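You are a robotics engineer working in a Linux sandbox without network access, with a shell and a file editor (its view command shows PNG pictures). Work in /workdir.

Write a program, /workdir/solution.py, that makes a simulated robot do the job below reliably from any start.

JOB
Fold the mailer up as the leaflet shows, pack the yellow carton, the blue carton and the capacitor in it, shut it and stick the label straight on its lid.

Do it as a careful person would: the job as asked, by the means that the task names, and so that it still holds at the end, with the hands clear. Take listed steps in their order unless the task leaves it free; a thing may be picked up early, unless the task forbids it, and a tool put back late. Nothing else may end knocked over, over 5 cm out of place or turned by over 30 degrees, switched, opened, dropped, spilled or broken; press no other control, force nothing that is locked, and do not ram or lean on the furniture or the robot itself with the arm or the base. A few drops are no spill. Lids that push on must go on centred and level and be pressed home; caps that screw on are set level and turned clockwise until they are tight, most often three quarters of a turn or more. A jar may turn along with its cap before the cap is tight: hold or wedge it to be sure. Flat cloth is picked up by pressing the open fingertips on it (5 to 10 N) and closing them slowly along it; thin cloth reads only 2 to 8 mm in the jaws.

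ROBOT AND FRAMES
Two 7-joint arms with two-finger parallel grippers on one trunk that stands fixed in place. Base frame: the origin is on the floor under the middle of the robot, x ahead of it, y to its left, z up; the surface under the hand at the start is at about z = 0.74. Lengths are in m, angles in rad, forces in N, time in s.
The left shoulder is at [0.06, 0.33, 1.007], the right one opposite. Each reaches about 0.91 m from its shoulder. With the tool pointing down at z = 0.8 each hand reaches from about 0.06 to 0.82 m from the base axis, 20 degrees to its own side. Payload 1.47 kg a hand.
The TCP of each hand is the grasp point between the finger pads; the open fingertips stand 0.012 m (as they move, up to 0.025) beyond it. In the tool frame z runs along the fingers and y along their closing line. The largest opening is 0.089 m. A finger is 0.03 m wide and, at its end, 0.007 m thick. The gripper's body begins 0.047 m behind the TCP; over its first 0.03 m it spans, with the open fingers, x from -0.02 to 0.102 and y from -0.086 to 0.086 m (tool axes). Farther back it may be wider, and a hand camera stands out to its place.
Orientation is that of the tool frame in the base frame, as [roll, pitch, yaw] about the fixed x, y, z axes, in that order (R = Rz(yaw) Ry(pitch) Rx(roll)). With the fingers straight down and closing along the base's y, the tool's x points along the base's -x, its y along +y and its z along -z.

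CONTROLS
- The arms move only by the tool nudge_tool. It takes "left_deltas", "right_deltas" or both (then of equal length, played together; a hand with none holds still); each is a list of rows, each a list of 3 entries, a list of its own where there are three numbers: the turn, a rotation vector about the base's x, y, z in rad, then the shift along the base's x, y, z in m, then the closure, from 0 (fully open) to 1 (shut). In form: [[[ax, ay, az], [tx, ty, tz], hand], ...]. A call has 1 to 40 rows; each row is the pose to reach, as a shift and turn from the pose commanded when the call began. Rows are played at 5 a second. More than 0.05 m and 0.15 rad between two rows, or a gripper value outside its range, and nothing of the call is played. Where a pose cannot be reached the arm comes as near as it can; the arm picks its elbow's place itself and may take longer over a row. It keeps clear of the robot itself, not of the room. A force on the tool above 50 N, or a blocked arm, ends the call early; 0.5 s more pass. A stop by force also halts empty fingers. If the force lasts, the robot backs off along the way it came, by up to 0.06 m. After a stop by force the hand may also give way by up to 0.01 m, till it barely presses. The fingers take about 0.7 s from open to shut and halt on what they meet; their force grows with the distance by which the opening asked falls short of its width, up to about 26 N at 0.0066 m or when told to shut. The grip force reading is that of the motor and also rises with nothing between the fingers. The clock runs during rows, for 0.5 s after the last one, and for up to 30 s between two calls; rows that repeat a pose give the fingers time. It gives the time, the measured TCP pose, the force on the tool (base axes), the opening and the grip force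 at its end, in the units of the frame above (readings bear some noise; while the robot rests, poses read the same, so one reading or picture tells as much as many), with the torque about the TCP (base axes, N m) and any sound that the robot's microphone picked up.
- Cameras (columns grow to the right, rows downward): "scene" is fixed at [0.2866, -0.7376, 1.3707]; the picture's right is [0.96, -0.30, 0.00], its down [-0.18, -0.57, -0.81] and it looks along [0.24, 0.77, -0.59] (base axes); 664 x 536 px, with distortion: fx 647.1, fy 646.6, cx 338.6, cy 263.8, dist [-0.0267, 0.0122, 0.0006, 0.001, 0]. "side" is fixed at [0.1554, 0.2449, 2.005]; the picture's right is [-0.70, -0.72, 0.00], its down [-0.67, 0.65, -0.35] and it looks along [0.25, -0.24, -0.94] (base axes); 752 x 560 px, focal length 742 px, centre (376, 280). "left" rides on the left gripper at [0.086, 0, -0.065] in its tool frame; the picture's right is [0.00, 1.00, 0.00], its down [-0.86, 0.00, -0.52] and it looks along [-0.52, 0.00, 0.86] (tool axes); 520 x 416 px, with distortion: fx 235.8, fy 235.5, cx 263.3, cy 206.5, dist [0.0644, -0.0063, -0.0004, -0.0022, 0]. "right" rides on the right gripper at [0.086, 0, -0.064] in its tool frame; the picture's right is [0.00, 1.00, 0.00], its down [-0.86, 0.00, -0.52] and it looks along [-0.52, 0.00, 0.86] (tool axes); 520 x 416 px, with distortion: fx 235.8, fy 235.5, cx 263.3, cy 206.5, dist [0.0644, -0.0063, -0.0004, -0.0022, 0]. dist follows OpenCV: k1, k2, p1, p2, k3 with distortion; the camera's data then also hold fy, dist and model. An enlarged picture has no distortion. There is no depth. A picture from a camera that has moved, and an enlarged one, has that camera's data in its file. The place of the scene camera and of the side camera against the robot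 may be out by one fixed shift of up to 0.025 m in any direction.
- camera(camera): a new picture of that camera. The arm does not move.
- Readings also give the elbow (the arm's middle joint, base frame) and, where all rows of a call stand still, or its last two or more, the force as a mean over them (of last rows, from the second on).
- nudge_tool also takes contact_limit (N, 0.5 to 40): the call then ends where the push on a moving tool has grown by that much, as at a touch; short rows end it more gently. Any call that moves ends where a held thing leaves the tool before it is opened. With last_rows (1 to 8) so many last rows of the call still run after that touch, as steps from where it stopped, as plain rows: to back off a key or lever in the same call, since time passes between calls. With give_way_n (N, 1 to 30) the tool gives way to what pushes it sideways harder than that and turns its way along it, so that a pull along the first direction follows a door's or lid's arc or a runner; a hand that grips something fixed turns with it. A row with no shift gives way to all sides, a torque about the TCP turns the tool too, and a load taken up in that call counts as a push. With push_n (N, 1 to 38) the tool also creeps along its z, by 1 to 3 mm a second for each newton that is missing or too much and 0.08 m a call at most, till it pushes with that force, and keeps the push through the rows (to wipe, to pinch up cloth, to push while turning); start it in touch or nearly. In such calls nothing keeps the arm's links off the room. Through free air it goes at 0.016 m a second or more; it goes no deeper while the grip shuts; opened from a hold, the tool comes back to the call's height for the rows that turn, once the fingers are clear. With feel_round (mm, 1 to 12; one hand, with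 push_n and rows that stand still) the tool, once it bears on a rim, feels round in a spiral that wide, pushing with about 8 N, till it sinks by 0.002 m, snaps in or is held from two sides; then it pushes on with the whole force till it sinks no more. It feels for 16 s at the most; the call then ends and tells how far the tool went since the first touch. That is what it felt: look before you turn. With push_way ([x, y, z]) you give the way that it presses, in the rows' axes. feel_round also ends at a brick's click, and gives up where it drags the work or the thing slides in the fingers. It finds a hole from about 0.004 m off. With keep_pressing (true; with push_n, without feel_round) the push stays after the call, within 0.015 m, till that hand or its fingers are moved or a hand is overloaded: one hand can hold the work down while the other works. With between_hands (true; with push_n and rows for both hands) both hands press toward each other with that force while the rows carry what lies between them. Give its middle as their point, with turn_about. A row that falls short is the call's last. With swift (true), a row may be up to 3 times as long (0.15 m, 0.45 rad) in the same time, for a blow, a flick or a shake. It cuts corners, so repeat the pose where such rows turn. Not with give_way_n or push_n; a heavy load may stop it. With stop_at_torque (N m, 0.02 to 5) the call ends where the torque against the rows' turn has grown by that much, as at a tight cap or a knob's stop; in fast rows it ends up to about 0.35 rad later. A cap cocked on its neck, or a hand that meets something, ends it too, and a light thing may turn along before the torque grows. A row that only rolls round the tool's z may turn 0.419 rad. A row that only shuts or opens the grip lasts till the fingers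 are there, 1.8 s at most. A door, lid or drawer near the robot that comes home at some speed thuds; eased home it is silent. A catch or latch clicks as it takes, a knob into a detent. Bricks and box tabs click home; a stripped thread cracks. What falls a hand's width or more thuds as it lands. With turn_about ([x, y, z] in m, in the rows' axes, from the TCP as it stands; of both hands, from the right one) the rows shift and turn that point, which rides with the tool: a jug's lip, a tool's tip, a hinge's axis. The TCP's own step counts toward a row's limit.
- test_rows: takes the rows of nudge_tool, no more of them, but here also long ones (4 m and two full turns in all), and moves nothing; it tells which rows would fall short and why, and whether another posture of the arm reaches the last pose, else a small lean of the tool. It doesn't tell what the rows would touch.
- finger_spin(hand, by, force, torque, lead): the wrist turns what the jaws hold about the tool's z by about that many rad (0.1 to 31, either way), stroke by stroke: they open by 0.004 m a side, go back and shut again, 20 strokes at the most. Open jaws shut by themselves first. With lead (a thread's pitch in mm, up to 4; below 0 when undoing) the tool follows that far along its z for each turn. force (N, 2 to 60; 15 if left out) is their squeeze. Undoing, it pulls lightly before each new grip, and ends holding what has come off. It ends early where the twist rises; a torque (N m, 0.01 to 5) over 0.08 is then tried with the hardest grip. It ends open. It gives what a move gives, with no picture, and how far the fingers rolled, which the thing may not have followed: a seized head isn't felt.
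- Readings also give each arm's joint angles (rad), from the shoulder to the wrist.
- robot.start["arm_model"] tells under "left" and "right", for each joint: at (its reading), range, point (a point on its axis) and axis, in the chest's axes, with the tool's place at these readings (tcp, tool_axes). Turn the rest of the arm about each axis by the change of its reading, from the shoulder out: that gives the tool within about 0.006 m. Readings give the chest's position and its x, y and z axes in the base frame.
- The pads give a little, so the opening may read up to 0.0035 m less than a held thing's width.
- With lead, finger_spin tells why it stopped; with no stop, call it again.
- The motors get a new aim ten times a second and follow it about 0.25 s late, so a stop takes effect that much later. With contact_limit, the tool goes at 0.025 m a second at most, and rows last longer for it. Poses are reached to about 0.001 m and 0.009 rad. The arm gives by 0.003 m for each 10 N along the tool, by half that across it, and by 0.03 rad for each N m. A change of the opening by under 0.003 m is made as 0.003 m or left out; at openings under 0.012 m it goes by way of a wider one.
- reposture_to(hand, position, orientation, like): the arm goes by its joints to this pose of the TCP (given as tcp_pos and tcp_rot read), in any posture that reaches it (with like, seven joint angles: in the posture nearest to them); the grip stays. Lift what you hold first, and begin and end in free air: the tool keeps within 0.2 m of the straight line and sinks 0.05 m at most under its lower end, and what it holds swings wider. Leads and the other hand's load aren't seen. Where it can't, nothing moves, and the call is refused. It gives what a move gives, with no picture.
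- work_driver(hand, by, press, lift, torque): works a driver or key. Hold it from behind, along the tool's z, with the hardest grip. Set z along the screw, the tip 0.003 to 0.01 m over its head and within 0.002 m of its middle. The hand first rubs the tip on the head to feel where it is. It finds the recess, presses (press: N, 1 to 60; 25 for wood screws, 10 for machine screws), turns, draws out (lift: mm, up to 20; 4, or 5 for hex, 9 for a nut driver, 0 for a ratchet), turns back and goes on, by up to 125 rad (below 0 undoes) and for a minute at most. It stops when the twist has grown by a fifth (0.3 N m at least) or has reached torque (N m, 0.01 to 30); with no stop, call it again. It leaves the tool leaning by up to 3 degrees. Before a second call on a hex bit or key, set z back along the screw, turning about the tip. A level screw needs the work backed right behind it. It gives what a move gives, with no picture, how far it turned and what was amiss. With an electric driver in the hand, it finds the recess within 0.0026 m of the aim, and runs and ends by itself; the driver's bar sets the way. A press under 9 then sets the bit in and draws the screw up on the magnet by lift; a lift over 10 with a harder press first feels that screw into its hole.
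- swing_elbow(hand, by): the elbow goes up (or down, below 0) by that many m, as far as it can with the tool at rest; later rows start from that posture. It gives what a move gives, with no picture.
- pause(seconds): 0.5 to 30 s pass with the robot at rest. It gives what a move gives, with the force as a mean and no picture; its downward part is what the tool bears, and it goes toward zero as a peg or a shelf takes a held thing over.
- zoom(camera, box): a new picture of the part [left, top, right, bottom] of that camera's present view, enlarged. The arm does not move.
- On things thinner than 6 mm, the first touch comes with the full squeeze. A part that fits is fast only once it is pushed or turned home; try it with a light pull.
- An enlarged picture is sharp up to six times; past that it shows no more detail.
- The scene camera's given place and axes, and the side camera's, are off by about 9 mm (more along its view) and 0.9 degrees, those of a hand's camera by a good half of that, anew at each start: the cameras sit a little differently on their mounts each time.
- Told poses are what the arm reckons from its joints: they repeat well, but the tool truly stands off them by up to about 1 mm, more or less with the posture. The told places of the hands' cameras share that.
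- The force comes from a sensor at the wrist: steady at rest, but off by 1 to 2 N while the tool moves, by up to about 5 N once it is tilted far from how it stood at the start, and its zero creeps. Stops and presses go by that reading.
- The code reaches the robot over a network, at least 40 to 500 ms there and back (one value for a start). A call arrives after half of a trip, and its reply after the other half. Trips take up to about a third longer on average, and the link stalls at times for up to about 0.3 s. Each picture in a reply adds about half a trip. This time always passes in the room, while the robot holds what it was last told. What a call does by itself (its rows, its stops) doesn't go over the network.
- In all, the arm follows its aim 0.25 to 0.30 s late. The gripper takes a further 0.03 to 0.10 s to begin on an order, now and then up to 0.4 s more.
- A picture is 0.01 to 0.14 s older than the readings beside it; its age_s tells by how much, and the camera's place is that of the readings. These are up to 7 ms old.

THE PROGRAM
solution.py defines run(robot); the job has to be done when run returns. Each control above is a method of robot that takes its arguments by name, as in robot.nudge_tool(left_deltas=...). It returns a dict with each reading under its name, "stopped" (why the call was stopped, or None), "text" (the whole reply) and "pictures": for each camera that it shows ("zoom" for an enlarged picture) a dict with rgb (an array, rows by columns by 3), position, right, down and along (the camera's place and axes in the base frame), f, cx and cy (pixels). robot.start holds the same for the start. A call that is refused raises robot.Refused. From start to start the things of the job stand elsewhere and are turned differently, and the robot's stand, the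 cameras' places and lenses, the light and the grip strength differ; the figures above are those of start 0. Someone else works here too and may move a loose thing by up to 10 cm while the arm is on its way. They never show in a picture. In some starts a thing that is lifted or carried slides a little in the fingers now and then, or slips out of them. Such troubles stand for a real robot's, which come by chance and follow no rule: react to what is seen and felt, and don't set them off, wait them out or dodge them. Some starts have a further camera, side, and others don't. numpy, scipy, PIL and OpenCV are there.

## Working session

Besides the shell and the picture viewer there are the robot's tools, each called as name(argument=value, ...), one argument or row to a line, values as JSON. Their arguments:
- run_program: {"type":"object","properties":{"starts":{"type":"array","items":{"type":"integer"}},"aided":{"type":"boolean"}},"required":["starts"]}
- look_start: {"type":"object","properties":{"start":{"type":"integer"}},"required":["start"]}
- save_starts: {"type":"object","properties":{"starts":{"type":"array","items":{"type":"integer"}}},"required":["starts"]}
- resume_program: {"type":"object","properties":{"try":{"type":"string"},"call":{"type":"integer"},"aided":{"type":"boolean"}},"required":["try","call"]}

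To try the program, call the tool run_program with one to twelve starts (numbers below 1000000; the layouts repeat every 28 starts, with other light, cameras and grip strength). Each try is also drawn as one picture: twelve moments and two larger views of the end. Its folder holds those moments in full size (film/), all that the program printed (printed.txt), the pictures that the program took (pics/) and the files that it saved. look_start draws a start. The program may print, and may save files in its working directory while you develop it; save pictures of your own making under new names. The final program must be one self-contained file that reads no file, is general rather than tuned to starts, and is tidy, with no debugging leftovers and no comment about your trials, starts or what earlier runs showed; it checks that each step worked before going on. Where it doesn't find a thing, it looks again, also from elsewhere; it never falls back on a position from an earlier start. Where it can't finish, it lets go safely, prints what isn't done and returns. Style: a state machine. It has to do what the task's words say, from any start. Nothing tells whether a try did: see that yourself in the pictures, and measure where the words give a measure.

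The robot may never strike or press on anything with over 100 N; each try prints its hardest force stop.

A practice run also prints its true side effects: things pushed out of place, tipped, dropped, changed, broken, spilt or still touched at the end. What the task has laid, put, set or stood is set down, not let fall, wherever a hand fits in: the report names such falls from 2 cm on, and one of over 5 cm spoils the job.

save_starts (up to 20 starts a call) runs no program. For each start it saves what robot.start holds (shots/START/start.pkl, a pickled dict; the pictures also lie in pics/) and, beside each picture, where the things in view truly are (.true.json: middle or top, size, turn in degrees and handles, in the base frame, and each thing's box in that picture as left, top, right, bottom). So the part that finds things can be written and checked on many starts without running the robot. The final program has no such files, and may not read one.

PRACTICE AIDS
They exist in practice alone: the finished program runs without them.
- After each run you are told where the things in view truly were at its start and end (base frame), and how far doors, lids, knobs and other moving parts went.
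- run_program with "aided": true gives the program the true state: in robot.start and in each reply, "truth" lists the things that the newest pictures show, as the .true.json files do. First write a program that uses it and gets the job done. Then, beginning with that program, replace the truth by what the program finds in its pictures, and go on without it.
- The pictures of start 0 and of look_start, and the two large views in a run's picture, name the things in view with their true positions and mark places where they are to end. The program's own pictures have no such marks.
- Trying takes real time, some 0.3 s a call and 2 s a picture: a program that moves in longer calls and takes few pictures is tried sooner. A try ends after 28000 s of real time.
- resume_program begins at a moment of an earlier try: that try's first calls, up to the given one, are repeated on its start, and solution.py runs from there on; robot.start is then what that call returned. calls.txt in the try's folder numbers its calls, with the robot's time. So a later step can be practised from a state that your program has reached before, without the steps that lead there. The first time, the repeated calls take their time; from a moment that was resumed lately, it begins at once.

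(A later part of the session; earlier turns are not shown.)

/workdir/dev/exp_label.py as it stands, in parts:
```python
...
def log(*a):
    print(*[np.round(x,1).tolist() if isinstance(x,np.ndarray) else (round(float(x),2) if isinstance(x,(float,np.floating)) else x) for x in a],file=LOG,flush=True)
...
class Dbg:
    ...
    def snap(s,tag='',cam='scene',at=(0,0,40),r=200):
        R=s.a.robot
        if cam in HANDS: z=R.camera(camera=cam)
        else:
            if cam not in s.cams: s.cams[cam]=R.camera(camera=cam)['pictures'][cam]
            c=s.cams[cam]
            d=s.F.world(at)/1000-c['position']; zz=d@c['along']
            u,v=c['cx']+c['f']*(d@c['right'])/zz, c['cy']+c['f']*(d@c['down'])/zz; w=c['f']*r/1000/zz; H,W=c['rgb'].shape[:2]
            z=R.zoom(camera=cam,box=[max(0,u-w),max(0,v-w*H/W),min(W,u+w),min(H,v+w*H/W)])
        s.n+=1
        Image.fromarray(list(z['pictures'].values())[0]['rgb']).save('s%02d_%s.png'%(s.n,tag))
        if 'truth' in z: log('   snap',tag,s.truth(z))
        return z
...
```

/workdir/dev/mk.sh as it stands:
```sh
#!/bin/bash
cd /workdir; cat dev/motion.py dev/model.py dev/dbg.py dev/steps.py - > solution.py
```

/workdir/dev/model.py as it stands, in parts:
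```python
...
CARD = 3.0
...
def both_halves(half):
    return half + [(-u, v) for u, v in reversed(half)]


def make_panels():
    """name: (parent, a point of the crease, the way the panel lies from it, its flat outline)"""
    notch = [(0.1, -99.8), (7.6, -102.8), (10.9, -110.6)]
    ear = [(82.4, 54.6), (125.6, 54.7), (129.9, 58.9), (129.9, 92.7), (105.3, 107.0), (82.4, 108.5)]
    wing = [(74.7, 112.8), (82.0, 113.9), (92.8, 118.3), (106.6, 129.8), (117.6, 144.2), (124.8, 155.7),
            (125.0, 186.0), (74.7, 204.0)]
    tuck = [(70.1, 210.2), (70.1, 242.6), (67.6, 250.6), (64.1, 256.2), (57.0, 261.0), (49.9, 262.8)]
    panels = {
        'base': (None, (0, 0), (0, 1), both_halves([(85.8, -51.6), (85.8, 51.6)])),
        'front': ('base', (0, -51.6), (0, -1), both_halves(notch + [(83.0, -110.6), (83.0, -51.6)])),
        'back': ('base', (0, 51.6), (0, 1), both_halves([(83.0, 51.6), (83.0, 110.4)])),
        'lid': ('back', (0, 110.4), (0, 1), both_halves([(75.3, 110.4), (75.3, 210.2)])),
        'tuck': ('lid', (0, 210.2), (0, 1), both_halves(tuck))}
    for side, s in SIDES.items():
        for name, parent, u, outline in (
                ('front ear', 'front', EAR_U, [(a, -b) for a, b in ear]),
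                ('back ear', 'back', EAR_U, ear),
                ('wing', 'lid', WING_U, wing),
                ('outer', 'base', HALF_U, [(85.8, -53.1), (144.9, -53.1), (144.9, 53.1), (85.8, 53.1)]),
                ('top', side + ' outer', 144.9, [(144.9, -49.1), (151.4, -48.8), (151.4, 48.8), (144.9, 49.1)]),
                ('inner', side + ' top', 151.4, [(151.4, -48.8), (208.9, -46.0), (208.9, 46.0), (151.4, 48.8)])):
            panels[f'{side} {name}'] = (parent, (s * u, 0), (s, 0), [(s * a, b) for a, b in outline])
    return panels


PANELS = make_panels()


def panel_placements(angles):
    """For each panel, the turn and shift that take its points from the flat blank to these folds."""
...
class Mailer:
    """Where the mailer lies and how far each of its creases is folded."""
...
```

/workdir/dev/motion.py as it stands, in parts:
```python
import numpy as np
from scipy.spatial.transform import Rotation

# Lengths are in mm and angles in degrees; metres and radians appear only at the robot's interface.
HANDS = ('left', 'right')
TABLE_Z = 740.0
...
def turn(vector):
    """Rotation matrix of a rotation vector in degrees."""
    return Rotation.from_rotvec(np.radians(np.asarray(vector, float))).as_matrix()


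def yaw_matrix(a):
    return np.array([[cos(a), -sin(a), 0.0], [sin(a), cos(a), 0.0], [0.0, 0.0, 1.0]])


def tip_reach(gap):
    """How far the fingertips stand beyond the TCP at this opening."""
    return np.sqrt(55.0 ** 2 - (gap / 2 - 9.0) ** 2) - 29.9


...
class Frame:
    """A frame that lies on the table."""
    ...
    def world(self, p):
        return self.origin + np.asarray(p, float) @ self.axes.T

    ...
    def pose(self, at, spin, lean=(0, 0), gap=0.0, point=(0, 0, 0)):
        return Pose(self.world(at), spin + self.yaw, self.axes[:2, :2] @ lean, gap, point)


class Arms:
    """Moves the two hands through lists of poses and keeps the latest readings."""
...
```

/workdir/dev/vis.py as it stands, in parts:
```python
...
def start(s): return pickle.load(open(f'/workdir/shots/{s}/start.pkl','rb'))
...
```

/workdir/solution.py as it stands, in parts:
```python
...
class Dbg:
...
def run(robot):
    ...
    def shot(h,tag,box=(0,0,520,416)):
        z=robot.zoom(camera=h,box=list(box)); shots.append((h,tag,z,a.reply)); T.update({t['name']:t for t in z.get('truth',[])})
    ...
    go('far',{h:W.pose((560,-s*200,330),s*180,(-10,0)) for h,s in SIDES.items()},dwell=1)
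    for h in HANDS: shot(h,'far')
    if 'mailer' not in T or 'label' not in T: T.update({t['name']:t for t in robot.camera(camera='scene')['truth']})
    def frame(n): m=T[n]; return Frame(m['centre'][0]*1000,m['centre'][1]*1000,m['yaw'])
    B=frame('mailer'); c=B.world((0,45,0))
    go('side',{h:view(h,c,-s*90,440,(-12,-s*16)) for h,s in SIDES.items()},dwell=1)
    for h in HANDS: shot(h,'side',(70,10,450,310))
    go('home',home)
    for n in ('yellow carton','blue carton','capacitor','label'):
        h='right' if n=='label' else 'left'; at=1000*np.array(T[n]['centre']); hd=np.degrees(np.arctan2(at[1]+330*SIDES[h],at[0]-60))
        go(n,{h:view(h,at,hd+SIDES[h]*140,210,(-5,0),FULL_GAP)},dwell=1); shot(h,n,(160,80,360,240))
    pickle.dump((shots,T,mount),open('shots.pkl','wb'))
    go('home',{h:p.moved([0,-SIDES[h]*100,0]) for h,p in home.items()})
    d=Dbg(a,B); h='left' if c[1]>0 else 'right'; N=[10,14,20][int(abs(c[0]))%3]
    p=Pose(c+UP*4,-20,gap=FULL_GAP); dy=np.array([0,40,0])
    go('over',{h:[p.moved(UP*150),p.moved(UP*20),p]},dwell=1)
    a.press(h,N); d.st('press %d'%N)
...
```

```bash
cd /workdir; python3 - <<'E'
import re
s=open('dev/motion.py').read()
s=s.replace("import numpy as np\nfrom scipy.spatial.transform import Rotation\n","import cv2\nimport numpy as np\nfrom scipy.spatial.transform import Rotation\n")
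s=s.replace("    return Rotation.from_rotvec(np.radians(np.asarray(vector, float))).as_matrix()","    return cv2.Rodrigues(np.radians(np.asarray(vector, float)))[0]")
open('dev/motion.py','w').write(s)
s=open('dev/model.py').read()
s=s.replace("    notch = [(0.1, -99.8), (7.6, -102.8), (10.9, -110.6)]\n","").replace("both_halves(notch + [(83.0, -110.6), (83.0, -51.6)])","both_halves([(83.0, -110.6), (83.0, -51.6)])")
s=s.replace('''PANELS = make_panels()
''','''def prism(outline, height):
    return np.array([(u, v, z) for z in (0.0, height) for u, v in outline])


def rectangle(length, width, u=0.0, v=0.0):
    return [(u + a * length / 2, v + b * width / 2) for a, b in ((1, 1), (-1, 1), (-1, -1), (1, -1))]


PANELS = make_panels()
SLABS = {name: prism(panel[3], CARD) for name, panel in PANELS.items()}
''')
s+='''
    def solids(self):
        return [self.frame.world(SLABS[name] @ axes.T + shift)
                for name, (axes, shift) in panel_placements(self.angles).items()]


# ---------------------------------------------------------------- the other things
ITEMS = {'yellow carton': (58.0, 36.0, 18.0), 'blue carton': (40.0, 40.0, 17.0), 'capacitor': (47.0, 30.0, 19.0)}
LABEL, LABEL_HEIGHT = rectangle(50.0, 68.0), 75.5
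FEEDER = rectangle(120.0, 118.0, 0.0, 48.0)


class Item:
    """A cuboid; its size is the extent along its frame's axes."""

    def __init__(self, frame, size):
        self.frame, self.size = frame, size

    def solids(self):
        return [self.frame.world(prism(rectangle(*self.size[:2]), self.size[2]))]
'''
open('dev/model.py','w').write(s)
E
cat > dev/vision.py <<'E'


# ---------------------------------------------------------------- pictures
CAMERA_SLACK = np.array([5.0, 5.0, 8.0, 0.8, 0.8, 0.8])
CELL = 4.0
GRID = np.stack(np.meshgrid(np.arange(100, 1000, CELL), np.arange(-700, 800, CELL), indexing='ij'), axis=-1)


def hand_solids(pose, own):
    """Boxes round a hand, a little too large; `own` leaves out what lies behind the hand's own camera."""
    half = pose.gap / 2
    boxes = [(-22, 22, half + 18, -25, tip_reach(pose.gap) + 5), (-25, 25, half + 56, -70, -22)]
    if not own:
        boxes += [(-58, 42, half + 56, -160, -50), (30, 106, 22, -100, -52), (-60, 60, 60, -330, -150)]
    return [pose.tcp + np.array([(x, y, z) for x in (x0, x1) for y in (-w, w) for z in (z0, z1)]) @ pose.axes.T
            for x0, x1, w, z0, z1 in boxes]


def paint(polygons, shape):
    """A mask of the convex hulls of these point sets, given as (column, row)."""
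    mask = np.zeros(shape, np.uint8)
    for points in polygons:
        cv2.fillConvexPoly(mask, cv2.convexHull(np.round(np.clip(points, -9e3, 9e3) * 16).astype(np.int32)), 1, shift=4)
    return mask


def sample(image, points, outside=0.0):
    points = np.asarray(points, np.float32)
    return cv2.remap(image, points[..., 0], points[..., 1], cv2.INTER_LINEAR, borderValue=outside)


def disc(radius):
    return cv2.getStructuringElement(cv2.MORPH_ELLIPSE, (2 * int(radius) + 1,) * 2)


def ramp(value, low, high):
    return np.clip((value - low) / (high - low), 0, 1).astype(np.float32)


class View:
    """A picture from a hand's camera, balanced so that the table is grey and of brightness 1."""

    def __init__(self, shot, hand, poses, error):
        self.hand, self.poses = hand, poses
        self.told = 1000 * np.array(shot['position']), np.array([shot[k] for k in ('right', 'down', 'along')]).T
        self.f, self.centre = shot['f'], np.array([shot['cx'], shot['cy']])
        rgb = cv2.GaussianBlur(shot['rgb'].astype(np.float32), (0, 0), 0.7) + 6
        self.shape = rgb.shape[:2]
        pixels = rgb[::5, ::5].reshape(-1, 3)
        pixels = pixels[pixels[:, 1] > np.median(pixels[:, 1]) / 2]
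        hues, grey = np.log(pixels[:, [0, 2]] / pixels[:, 1:2]), np.zeros(2)
        for width in (0.12, 0.09, 0.07, 0.05, 0.04, 0.04):
            weight = np.exp(-np.minimum(((hues - grey) ** 2).sum(1) / width ** 2, 50))
            grey = weight @ hues / weight.sum()
        rgb /= np.exp([grey[0], 0, grey[1]]) * np.median(pixels[weight >= 0.3 * weight.max(), 1])
        self.bright, self.warm = rgb.mean(2), np.log(rgb[..., 0] / rgb[..., 2])
        self.green = np.log(rgb[..., 1] ** 2 / (rgb[..., 0] * rgb[..., 2]))
        self.correct(error)

    def correct(self, error):
        """Take in how the camera sits off its told place, and mask the hands."""
        self.error = error
        hands = [self.project(s) for hand, pose in self.poses.items() for s in hand_solids(pose, hand == self.hand)
                 if self.to_camera(s)[:, 2].max() > 20]
        self.seen = 1 - paint(hands, self.shape).astype(np.float32)

    def to_camera(self, points, error=None):
        error = self.error if error is None else error
        return ((points - self.told[0]) @ self.told[1] - error[:3]) @ turn(error[3:])

    def project(self, points, error=None):
        p = self.to_camera(points, error)
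        return self.centre + self.f * p[..., :2] / np.maximum(p[..., 2:], 10)

    def tint(self, thing):
        """How much each pixel looks like that thing, from 0 to 1."""
        if thing == 'mailer':
            return ramp(self.warm, 0.02, 0.23) * ramp(self.warm, 0.52, 0.42)
        if thing == 'label':
            white = cv2.morphologyEx(self.bright, cv2.MORPH_CLOSE, disc(3))
            return ramp(white, 1.0, 1.45) * ramp(self.warm, 0.25, 0.1)
        if thing == 'capacitor':
            dark = cv2.morphologyEx(self.bright, cv2.MORPH_OPEN, disc(3))
            return ramp(dark, 0.9, 0.5) * ramp(self.warm, -0.35, -0.2) * ramp(self.warm, 0.22, 0.1)
        mask = ramp(self.warm, 0.28, 0.55) if thing == 'yellow carton' else ramp(self.warm, -0.1, -0.5)
        return cv2.morphologyEx(mask, cv2.MORPH_CLOSE, disc(2))

    def ground(self, image, height):
        """An image laid on the table's grid at this height, and how well the view sees each cell."""
        points = np.dstack([GRID, np.full(GRID.shape[:2], TABLE_Z + height)])
        rays, pixels = points - self.told[0], self.project(points)
        steep = (rays[..., 2] ** 2 / (rays ** 2).sum(2)) ** 2
        return sample(image, pixels), (sample(self.seen, pixels) > 0.99) * steep


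def mosaic(views, images, height):
    layers = [view.ground(image, height) for view, image in zip(views, images)]
    weight = sum(w for _, w in layers)
    return (sum(image * w for image, w in layers) / np.maximum(weight, 1e-6)).astype(np.float32), weight > 0


def best_match(score, kernel_at, yaws):
    """The place and turn at which a kernel, given for each turn, fits a map of the table best."""
    best = -np.inf, None
    for yaw in yaws:
        match = cv2.filter2D(score, -1, kernel_at(yaw).astype(np.float32), borderType=cv2.BORDER_CONSTANT)
        cell = np.unravel_index(match.argmax(), match.shape)
        if match[cell] > best[0]:
            best = match[cell], Frame(*GRID[cell], yaw)
    return best


def stamp(outlines, yaw, radius):
    """A square mask of outlines, turned round its middle, in the cells of the table's grid."""
    middle = int(radius / CELL)
    return paint([(np.array(o) @ yaw_matrix(yaw)[:2, :2].T)[:, ::-1] / CELL + middle for o in outlines],
                 (2 * middle + 1,) * 2)


def contrast_kernel(outlines, yaw, radius, ring_weight):
    inside = stamp(outlines, yaw, radius)
    ring = cv2.dilate(inside, disc(6)) - cv2.dilate(inside, disc(3))
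    return inside / inside.sum() - ring_weight * ring / ring.sum()


class Fit:
    """Fits convex solids to the silhouette that a thing has in some views.

    image_of(values) gives, for each view, the solids' corners in the picture. The values start at
    `start` and are believed to lie within about `slack` of it.
    """

    def __init__(self, thing, views, image_of, start, slack):
        self.views, self.image_of = views, image_of
        self.tints = [view.tint(thing) for view in views]
        self.start, self.slack = np.array(start, float), np.array(slack, float)
        self.values, self.doubt, self.support = self.start.copy(), self.slack.copy(), 0.0

    def scan(self, rounds=2):
        """Search along one value after the other for the best overlap of areas."""
        gains = [cv2.resize((2 * tint - 1) * view.seen, None, fx=0.5, fy=0.5, interpolation=cv2.INTER_AREA)
                 for view, tint in zip(self.views, self.tints)]

        def overlap(values):
            area = sum(cv2.mean(gain, mask)[0] * cv2.countNonZero(mask)
                       for gain, solids in zip(gains, self.image_of(values))
                       for mask in [paint([s / 2 - 0.25 for s in solids], gain.shape)])
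            return area - 12 * (((values - self.start) / self.slack) ** 2).sum()

        for step in 0.5 ** np.arange(rounds):
            for k in np.argsort(-self.slack):
                trials = np.tile(self.values, (13, 1))
                trials[:, k] += np.linspace(-3, 3, 13) * step * self.slack[k]
                self.values = max(trials, key=overlap)
        return self

    @staticmethod
    def rim(view, tint, solids, search):
        """Points on the model's silhouette, and how far outside each the picture's own edge lies."""
        corners, mask = np.vstack(solids), paint(solids, view.shape).astype(np.float32)
        offsets = np.cumsum([0] + [len(s) for s in solids])
        hulls = [cv2.convexHull(s.astype(np.float32), returnPoints=False)[:, 0] + k for s, k in zip(solids, offsets)]
        i, j = np.concatenate(hulls), np.concatenate([np.roll(hull, -1) for hull in hulls])
        along = corners[j] - corners[i]
        length = np.linalg.norm(along, axis=1)
        count = np.minimum(length // 4, 200).astype(int)
        edge = np.repeat(np.arange(len(i)), count)
        share = (np.arange(len(edge)) - np.repeat(np.cumsum(count) - count, count) + 0.5) / count[edge]
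        normal = along[edge, ::-1] * [1, -1] / length[edge, None]
        point = corners[i[edge]] + along[edge] * share[:, None]
        if not len(edge):
            return i[edge], j[edge], share, normal, point, share, share > 0
        steps = np.arange(-search - 4, search + 4.1, 0.5)
        line = point[:, None] + normal[:, None] * steps[:, None]
        free = sample(mask, point[:, None] + normal[:, None] * np.array([[2.0], [4.0], [7.0]])).max(1) < 0.3
        free &= sample(view.seen, line[:, np.abs(steps) <= 5]).min(1) > 0.99
        profile = cv2.GaussianBlur(sample(tint, line), (11, 1), 1.6)
        drop = (profile[:, :-6] - profile[:, 6:])[:, 4:-4]
        peak = np.argmax((drop * (1 - 0.3 * (steps[7:-7] / search) ** 2))[:, 1:-1], axis=1) + 1
        a, b, c = (drop[np.arange(len(peak)), peak + k] for k in (-1, 0, 1))
        offset = steps[7:-7][peak] + np.clip(0.25 * (a - c) / np.minimum(a - 2 * b + c, -1e-6), -0.5, 0.5)
        return tuple(x[free] for x in (i[edge], j[edge], share, normal, point, offset, b > 0.25))

    def refine(self, searches=(12, 8, 5, 3, 3)):
        """Gauss-Newton steps on the distances between the model's edges and the picture's."""
        for search in searches:
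            now = self.image_of(self.values)
            nudged = [self.image_of(self.values + 0.05 * step) for step in np.eye(len(self.values))]
            rows, offsets, total = [], [], 0
            for k, (view, tint) in enumerate(zip(self.views, self.tints)):
                i, j, share, normal, _, offset, found = self.rim(view, tint, now[k], search)
                rate = (np.array([np.vstack(n[k]) for n in nudged]) - np.vstack(now[k])) / 0.05
                rate = rate[:, i] * (1 - share[:, None]) + rate[:, j] * share[:, None]
                rows.append((rate * normal).sum(2).T[found])
                offsets.append(offset[found])
                total += len(found)
            rows, offsets = np.vstack(rows), np.concatenate(offsets)
            step, prior = np.zeros(len(self.values)), np.diag(self.slack ** -2)
            for width in search * np.array([1.0, 0.5, 0.3, 0.3]):
                weight = 0.5 / (1 + ((offsets - rows @ step) / width) ** 2) ** 2
                spread = np.linalg.inv((rows.T * weight) @ rows + prior)
                step = spread @ (rows.T @ (weight * offsets) + prior @ (self.start - self.values))
            self.values, self.doubt = self.values + step, np.sqrt(np.diag(spread))
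            self.support = (np.abs(offsets - rows @ step) < 1.5).sum() / max(total, 30)
        return self


def frame_values(frame):
    return [frame.origin[0], frame.origin[1], frame.yaw]


def fit_mailer(views, mailer, slack, creases=()):
    """The mailer as the views show it. `slack` is for its place and turn; `creases` gives one for each fold."""
    creases = dict(creases)

    def shape(values):
        return Mailer(Frame(*values[:3]), {**mailer.angles, **dict(zip(creases, values[3:]))})

    def image_of(values):
        solids = shape(values).solids()
        cuts = np.cumsum([len(s) for s in solids[:-1]])
        return [np.split(view.project(np.vstack(solids)), cuts) for view in views]

    fit = Fit('mailer', views, image_of, frame_values(mailer.frame) + [mailer.angles[name] for name in creases],
              [slack, slack, slack / 2, *creases.values()]).scan().refine()
    return shape(fit.values), fit


def fit_item(views, name, item, slack):
    def shape(values):
        return Item(Frame(*values, item.frame.origin[2]), item.size)

    fit = Fit(name, views, lambda values: [[view.project(shape(values).solids()[0])] for view in views],
              frame_values(item.frame), [slack, slack, 2 * slack]).scan(3).refine()
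    return shape(fit.values), fit


def calibrate(views, mailer):
    """How the hands' cameras sit off their told places, found from views of the flat blank."""
    def image_of(values):
        solids = Mailer(Frame(*values[:3])).solids()
        cuts = np.cumsum([len(s) for s in solids[:-1]])
        errors = dict(zip(HANDS, values[3:].reshape(2, 6)))
        return [np.split(view.project(np.vstack(solids), errors[view.hand]), cuts) for view in views]

    fit = Fit('mailer', views, image_of, frame_values(mailer.frame) + [0] * 12, [10, 10, 5, *CAMERA_SLACK, *CAMERA_SLACK])
    fit.refine((16, 12, 8, 5, 3, 3))
    return Mailer(Frame(*fit.values[:3])), dict(zip(HANDS, fit.values[3:].reshape(2, 6))), fit


def find_blank(views):
    card, known = mosaic(views, [view.tint('mailer') for view in views], CARD)
    outlines = [panel[3] for panel in PANELS.values()]
    score, frame = best_match(card - 0.5 * ~known * 0, lambda yaw: contrast_kernel(outlines, yaw, 300, 1.0), range(-180, 180, 6))
    return score, Mailer(frame)


def find_item(views, name, allowed):
    size = ITEMS[name]
    tint, _ = mosaic(views, [view.tint(name) for view in views], 0.6 * size[2])
    score, frame = best_match(np.where(allowed, tint, 0).astype(np.float32) * 1 + 0, lambda yaw: contrast_kernel([rectangle(*size[:2])], yaw, 64, 2.0), range(0, 180, 15))
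    return score, Item(frame, size)


def find_label(views):
    """The label is a white patch that sticks out over the front of the dark feeder."""
    bright, known = mosaic(views, [view.bright for view in views], LABEL_HEIGHT)

    def kernel(yaw):
        label = stamp([LABEL], yaw, 140)
        feeder = stamp([FEEDER], yaw, 140) * (1 - cv2.dilate(label, disc(2)))
        return label / label.sum() - feeder / feeder.sum()

    score, frame = best_match(np.where(known, np.clip(bright, 0.6, 1.5) - 1, 0).astype(np.float32), kernel, range(-180, 180, 8))
    return score, Item(Frame(*frame_values(frame), TABLE_Z + LABEL_HEIGHT), (50.0, 68.0, 0.0))
E
cat > /tmp/t1.py <<'E'
import pickle,glob,time
for f in ('motion','model','vision'): exec(open('dev/%s.py'%f).read())
np.set_printoptions(precision=2,suppress=True,linewidth=200)
class R: pass
def poses(r):
    o=R(); o.start=r; return Arms(o).aim
def load(d):
    shots,T,m=pickle.load(open(d+'/shots.pkl','rb'))
    return {(h,t):View(z['pictures']['zoom'],h,poses(r),np.zeros(6)) for h,t,z,r in shots},T
def err(F,t,m=360): return np.r_[F.origin[:2]-1000*np.array(t['centre'][:2]),(F.yaw-t['yaw']+m/2)%m-m/2]
if __name__=='__main__':
  for d in sorted(glob.glob('runs/050*')):
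    V,T=load(d); t0=time.time()
    S=[v for (h,t),v in V.items() if t in ('near','far')]
    sc,b=find_blank(S); print(d,'coarse',round(sc,2),err(b.frame,T['mailer']),round(time.time()-t0,1))
    b,E,fit=calibrate(S+[V[h,'side'] for h in HANDS],b); print('  cal',err(b.frame,T['mailer']),E['left'],E['right'],round(fit.support,2),fit.doubt[:9],round(time.time()-t0,1))
    for v in V.values(): v.correct(E[v.hand])
    for n in list(ITEMS)+['label']:
        sc,it=find_label(S) if n=='label' else find_item(S,n,np.ones(GRID.shape[:2],bool))
        m=360 if n=='label' else 90 if n[0]=='b' else 180; e=err(it.frame,T[n],m)
        if np.abs(e[:2]).max()>20: it.frame=Frame(*(1000*np.array(T[n]['centre'][:2])+5),T[n]['yaw']+8,it.frame.origin[2])
        it,fit=fit_item([V['right' if n=='label' else 'left',n]],n,it,8); print('  ',n[:4],round(sc,2),e,err(it.frame,T[n],m),round(fit.support,2))
    print(round(time.time()-t0,1))
E
python3 /tmp/t1.py
```

```text
runs/050_start13 coarse 0.95 [-5. -1. -2.] 0.3
  cal [0.37 0.87 0.42] [ 2.14  2.1  10.94 -0.08  0.35  0.32] [ 0.76 -3.88  8.46 -0.41  0.25 -0.15] 0.97 [0.18 0.17 0.06 0.87 0.84 0.34 0.11 0.1  0.07] 0.5
   yell 0.88 [-3. -1.  4.] [ 0.13  1.47 -0.05] 0.81
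   blue 0.95 [-1. -1.  8.] [ 0.03 -0.07  0.17] 0.73
   capa 0.89 [  0.   1. -16.] [-0.65  1.38 -0.2 ] 0.41
   labe 0.67 [-1.  2. -2.] [ 1.55  0.53 -0.32] 1.0
1.0
runs/050_start15 coarse 0.94 [-6.  1.  2.] 0.3
  cal [-1.37  0.37  0.03] [-2.82  1.73  0.37 -0.19  0.73 -0.1 ] [ 0.34 -2.25 -0.4  -0.48 -0.34 -0.01] 0.98 [0.18 0.27 0.08 0.77 0.9  0.38 0.11 0.09 0.08] 0.4
   yell 0.73 [-7. -3.  0.] [-1.09 -0.13  0.46] 0.81
   blue 0.88 [-1.  1. -2.] [-0.87 -1.01 -0.12] 0.75
   capa 0.68 [-1.  3.  3.] [-1.04  0.01  0.18] 0.5
   labe 0.6 [-1.  1.  8.] [-1.76  1.62 -0.42] 0.99
0.9
runs/050_start16 coarse 0.94 [-1. -4.  0.] 0.3
  cal [-0.46  0.39 -0.3 ] [-3.92 -3.65 10.29 -0.52  0.27  0.59] [ 1.85 -1.94  3.58 -0.38  0.16  0.41] 0.97 [0.2  0.2  0.07 0.66 0.91 0.35 0.11 0.08 0.07] 0.4
   yell 0.94 [  0.   2. -12.] [-0.64  0.71 -1.31] 0.6
   blue 0.86 [-1. -2.  9.] [0.22 0.2  0.3 ] 0.54
   capa 0.56 [-8.  0.  7.] [-0.83  0.39  0.19] 0.5
   labe 0.66 [0. 1. 7.] [-0.49  2.23 -0.29] 0.99
0.9
runs/050_start21 coarse 0.93 [-3. -4.  1.] 0.3
  cal [-0.22  0.35  0.48] [ 2.12 -1.91 -4.58 -0.41  0.09  0.16] [ 1.95  2.91 -5.74 -0.38 -0.23  0.26] 0.99 [0.19 0.18 0.05 0.71 1.05 0.4  0.13 0.08 0.06] 0.4
   yell 0.83 [-4. -2.  9.] [-2.04  0.89  0.4 ] 0.66
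   blue 0.9 [0. 1. 8.] [-1.36  0.48  0.37] 0.75
   capa 0.66 [-5.  3. 20.] [-1.67  0.28 -0.12] 0.5
   labe 0.62 [-3. -1.  2.] [-1.3   0.77  0.33] 1.0
0.9
runs/050_start23 coarse 0.93 [ 0.  2. -1.] 0.3
  cal [0.69 1.02 0.03] [ 0.93 -4.59 -0.83 -0.27 -0.32  0.6 ] [-2.54  4.11 -1.14 -0.23  0.    0.18] 0.97 [0.19 0.19 0.07 0.56 0.95 0.34 0.11 0.06 0.06] 0.4
   yell 0.87 [-2. -1. -4.] [ 0.37  1.17 -0.01] 0.53
   blue 0.92 [-1.  2.  9.] [0.22 1.3  0.23] 0.75
   capa 0.69 [-6.  1.  0.] [ 0.5   1.66 -0.03] 0.78
   labe 0.6 [-1.  0.  3.] [ 0.39  1.27 -0.46] 0.99
0.9
runs/050_start5 coarse 0.87 [3. 7. 1.] 0.3
  cal [ 1.43 -1.35  0.34] [ 2.09  2.22  5.3  -0.5  -0.1  -0.17] [-4.9  -2.42 13.66  0.45 -0.55 -0.04] 0.97 [0.19 0.26 0.08 0.75 0.91 0.39 0.11 0.1  0.07] 0.4
   yell 0.94 [ 1.  0. -7.] [2.58 0.43 0.5 ] 0.7
   blue 0.76 [ 1. -2. -2.] [1.62 1.01 0.38] 0.75
   capa 0.74 [1. 1. 2.] [ 1.43  0.64 -0.04] 0.51
   labe 0.63 [ 0. -5. 60.] [ 1.37 -3.28 -0.18] 0.8
0.9
```

```bash
cd /workdir; python3 - <<'E'
s=open('dev/vision.py').read()
s=s.replace("best_match(card - 0.5 * ~known * 0, lambda yaw: contrast_kernel(outlines, yaw, 300, 1.0), range(-180, 180, 6))","best_match(card, lambda yaw: contrast_kernel(outlines, yaw, 300, 1.0), range(-180, 180, 6))").replace("card, known = mosaic","card, _ = mosaic")
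s=s.replace("""    score, frame = best_match(np.where(allowed, tint, 0).astype(np.float32) * 1 + 0, lambda yaw: contrast_kernel([rectangle(*size[:2])], yaw, 64, 2.0), range(0, 180, 15))
""","""    score, frame = best_match(tint, lambda yaw: contrast_kernel([rectangle(*size[:2])], yaw, 64, 2.0),
                              range(0, 180, 15), allowed)
""")
s=s.replace("def best_match(score, kernel_at, yaws):","def best_match(score, kernel_at, yaws, allowed=True):")
s=s.replace("        cell = np.unravel_index(match.argmax(), match.shape)\n","        match = np.where(allowed, match, -9)\n        cell = np.unravel_index(match.argmax(), match.shape)\n")
s+='''

def find_table_edge(views, nearest_thing):
    """The table's near edge: the long straight step in brightness or colour across the robot's front."""
    steps = []
    for view in views:
        layers = [view.ground(image, 0.0) for image in (np.log(view.bright), 2 * view.warm)]
        seen = cv2.erode((layers[0][1] > 0).astype(np.uint8), disc(2)) > 0
        seen &= np.abs(GRID[..., 1]) < 450
        step = sum(np.abs(np.gradient(cv2.blur(image, (5, 1)), axis=0)) for image, _ in layers)
        steps.append([np.percentile(row[ok], 35) if ok.sum() > 100 else 0.0 for row, ok in zip(step, seen)])
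    strength = np.max(steps, axis=0) * (GRID[:, 0, 0] < nearest_thing)
    return GRID[np.nonzero(strength > 0.5 * strength.max())[0].max(), 0, 0], strength


def find_clutter(views, things):
    """Cells of the table that no view shows to be bare, or to be covered by one of these solids only."""
    bare = np.zeros(GRID.shape[:2], bool)
    for view in views:
        level = cv2.GaussianBlur(np.log(view.bright), (0, 0), 0.8)
        slope = np.hypot(*np.gradient(level))
        hue = cv2.GaussianBlur(np.dstack([view.warm, view.green]), (0, 0), 1.5)
        odd = (slope > 0.03) | (np.linalg.norm(hue, axis=2) > 0.12) | (view.bright < 0.5)
        known = cv2.dilate(paint([view.project(solid) for solid in things], view.shape), disc(5))
        odd, weight = view.ground((odd & (known == 0) & (view.seen > 0)).astype(np.float32), 0.0)
        odd = cv2.morphologyEx((odd > 0.5).astype(np.uint8), cv2.MORPH_CLOSE, disc(7))
        bare |= (odd == 0) & (weight > 0.08)
    return ~bare
'''
open('dev/vision.py','w').write(s)
E
cat > /tmp/t2.py <<'E'
exec(open('/tmp/t1.py').read().split("if __name__")[0])
from PIL import Image
ims=[]
for d in sorted(glob.glob('runs/050*')):
    V,T=load(d)
    S=[v for (h,t),v in V.items() if t in ('near','far')]
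    sc,b=find_blank(S); b,E,fit=calibrate(S+[V[h,'side'] for h in HANDS],b)
    for v in V.values(): v.correct(E[v.hand])
    things=b.solids(); its=[]
    for n in ITEMS:
        sc,it=find_item(S,n,True); it,fit=fit_item([V['left',n]],n,it,8); things+=it.solids(); its.append(it)
    e,st=find_table_edge(S,min([b.frame.world((0,45,0))[0]]+[i.frame.origin[0] for i in its])-15); k=st.argmax()
    print(d,e,st[max(0,k-5):k+6]*100,np.sort(st)[-12]*100)
    C=find_clutter(S,things)
    im=np.dstack([np.clip(mosaic(S,[v.bright for v in S],0)[0]*140,0,255)]*3).astype('u1'); im[C,0]=255; im[int((e-100)/CELL)]=(0,255,0)
    ims.append(cv2.resize(im[::-1,::-1],None,fx=1.7,fy=1.7,interpolation=cv2.INTER_NEAREST))
Image.fromarray(np.vstack([np.hstack(ims[:3]),np.hstack(ims[3:])])).save('v/a.png')
E
python3 /tmp/t2.py
```

```text
runs/050_start13 336.0 [ 3.11  2.79  2.57  4.66 20.85 28.77 12.67  0.88  0.66  0.7   0.7 ] 1.7032664269208908
runs/050_start15 384.0 [ 1.9   2.    1.5   2.22 14.3  25.81 20.19 10.45  0.65  0.58  0.52] 2.1657194942235947
runs/050_start16 436.0 [ 2.34  2.18  1.92  1.92 15.23 20.31 19.77 17.93  2.48  0.7   0.89] 2.843349054455757
runs/050_start21 328.0 [0.5  0.56 0.64 0.71 0.77 0.87 0.67 0.56 0.66 0.65 0.49] 0.6197018548846245
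runs/050_start23 436.0 [ 1.55  1.27  6.4  13.18 16.1  22.47  8.73  0.65  0.53  0.54  0.54] 2.2584112361073494
runs/050_start5 440.0 [ 2.51  1.63  6.06 16.75 17.82 18.57 12.89  0.79  0.66  0.65  0.77] 2.8612690046429634
```

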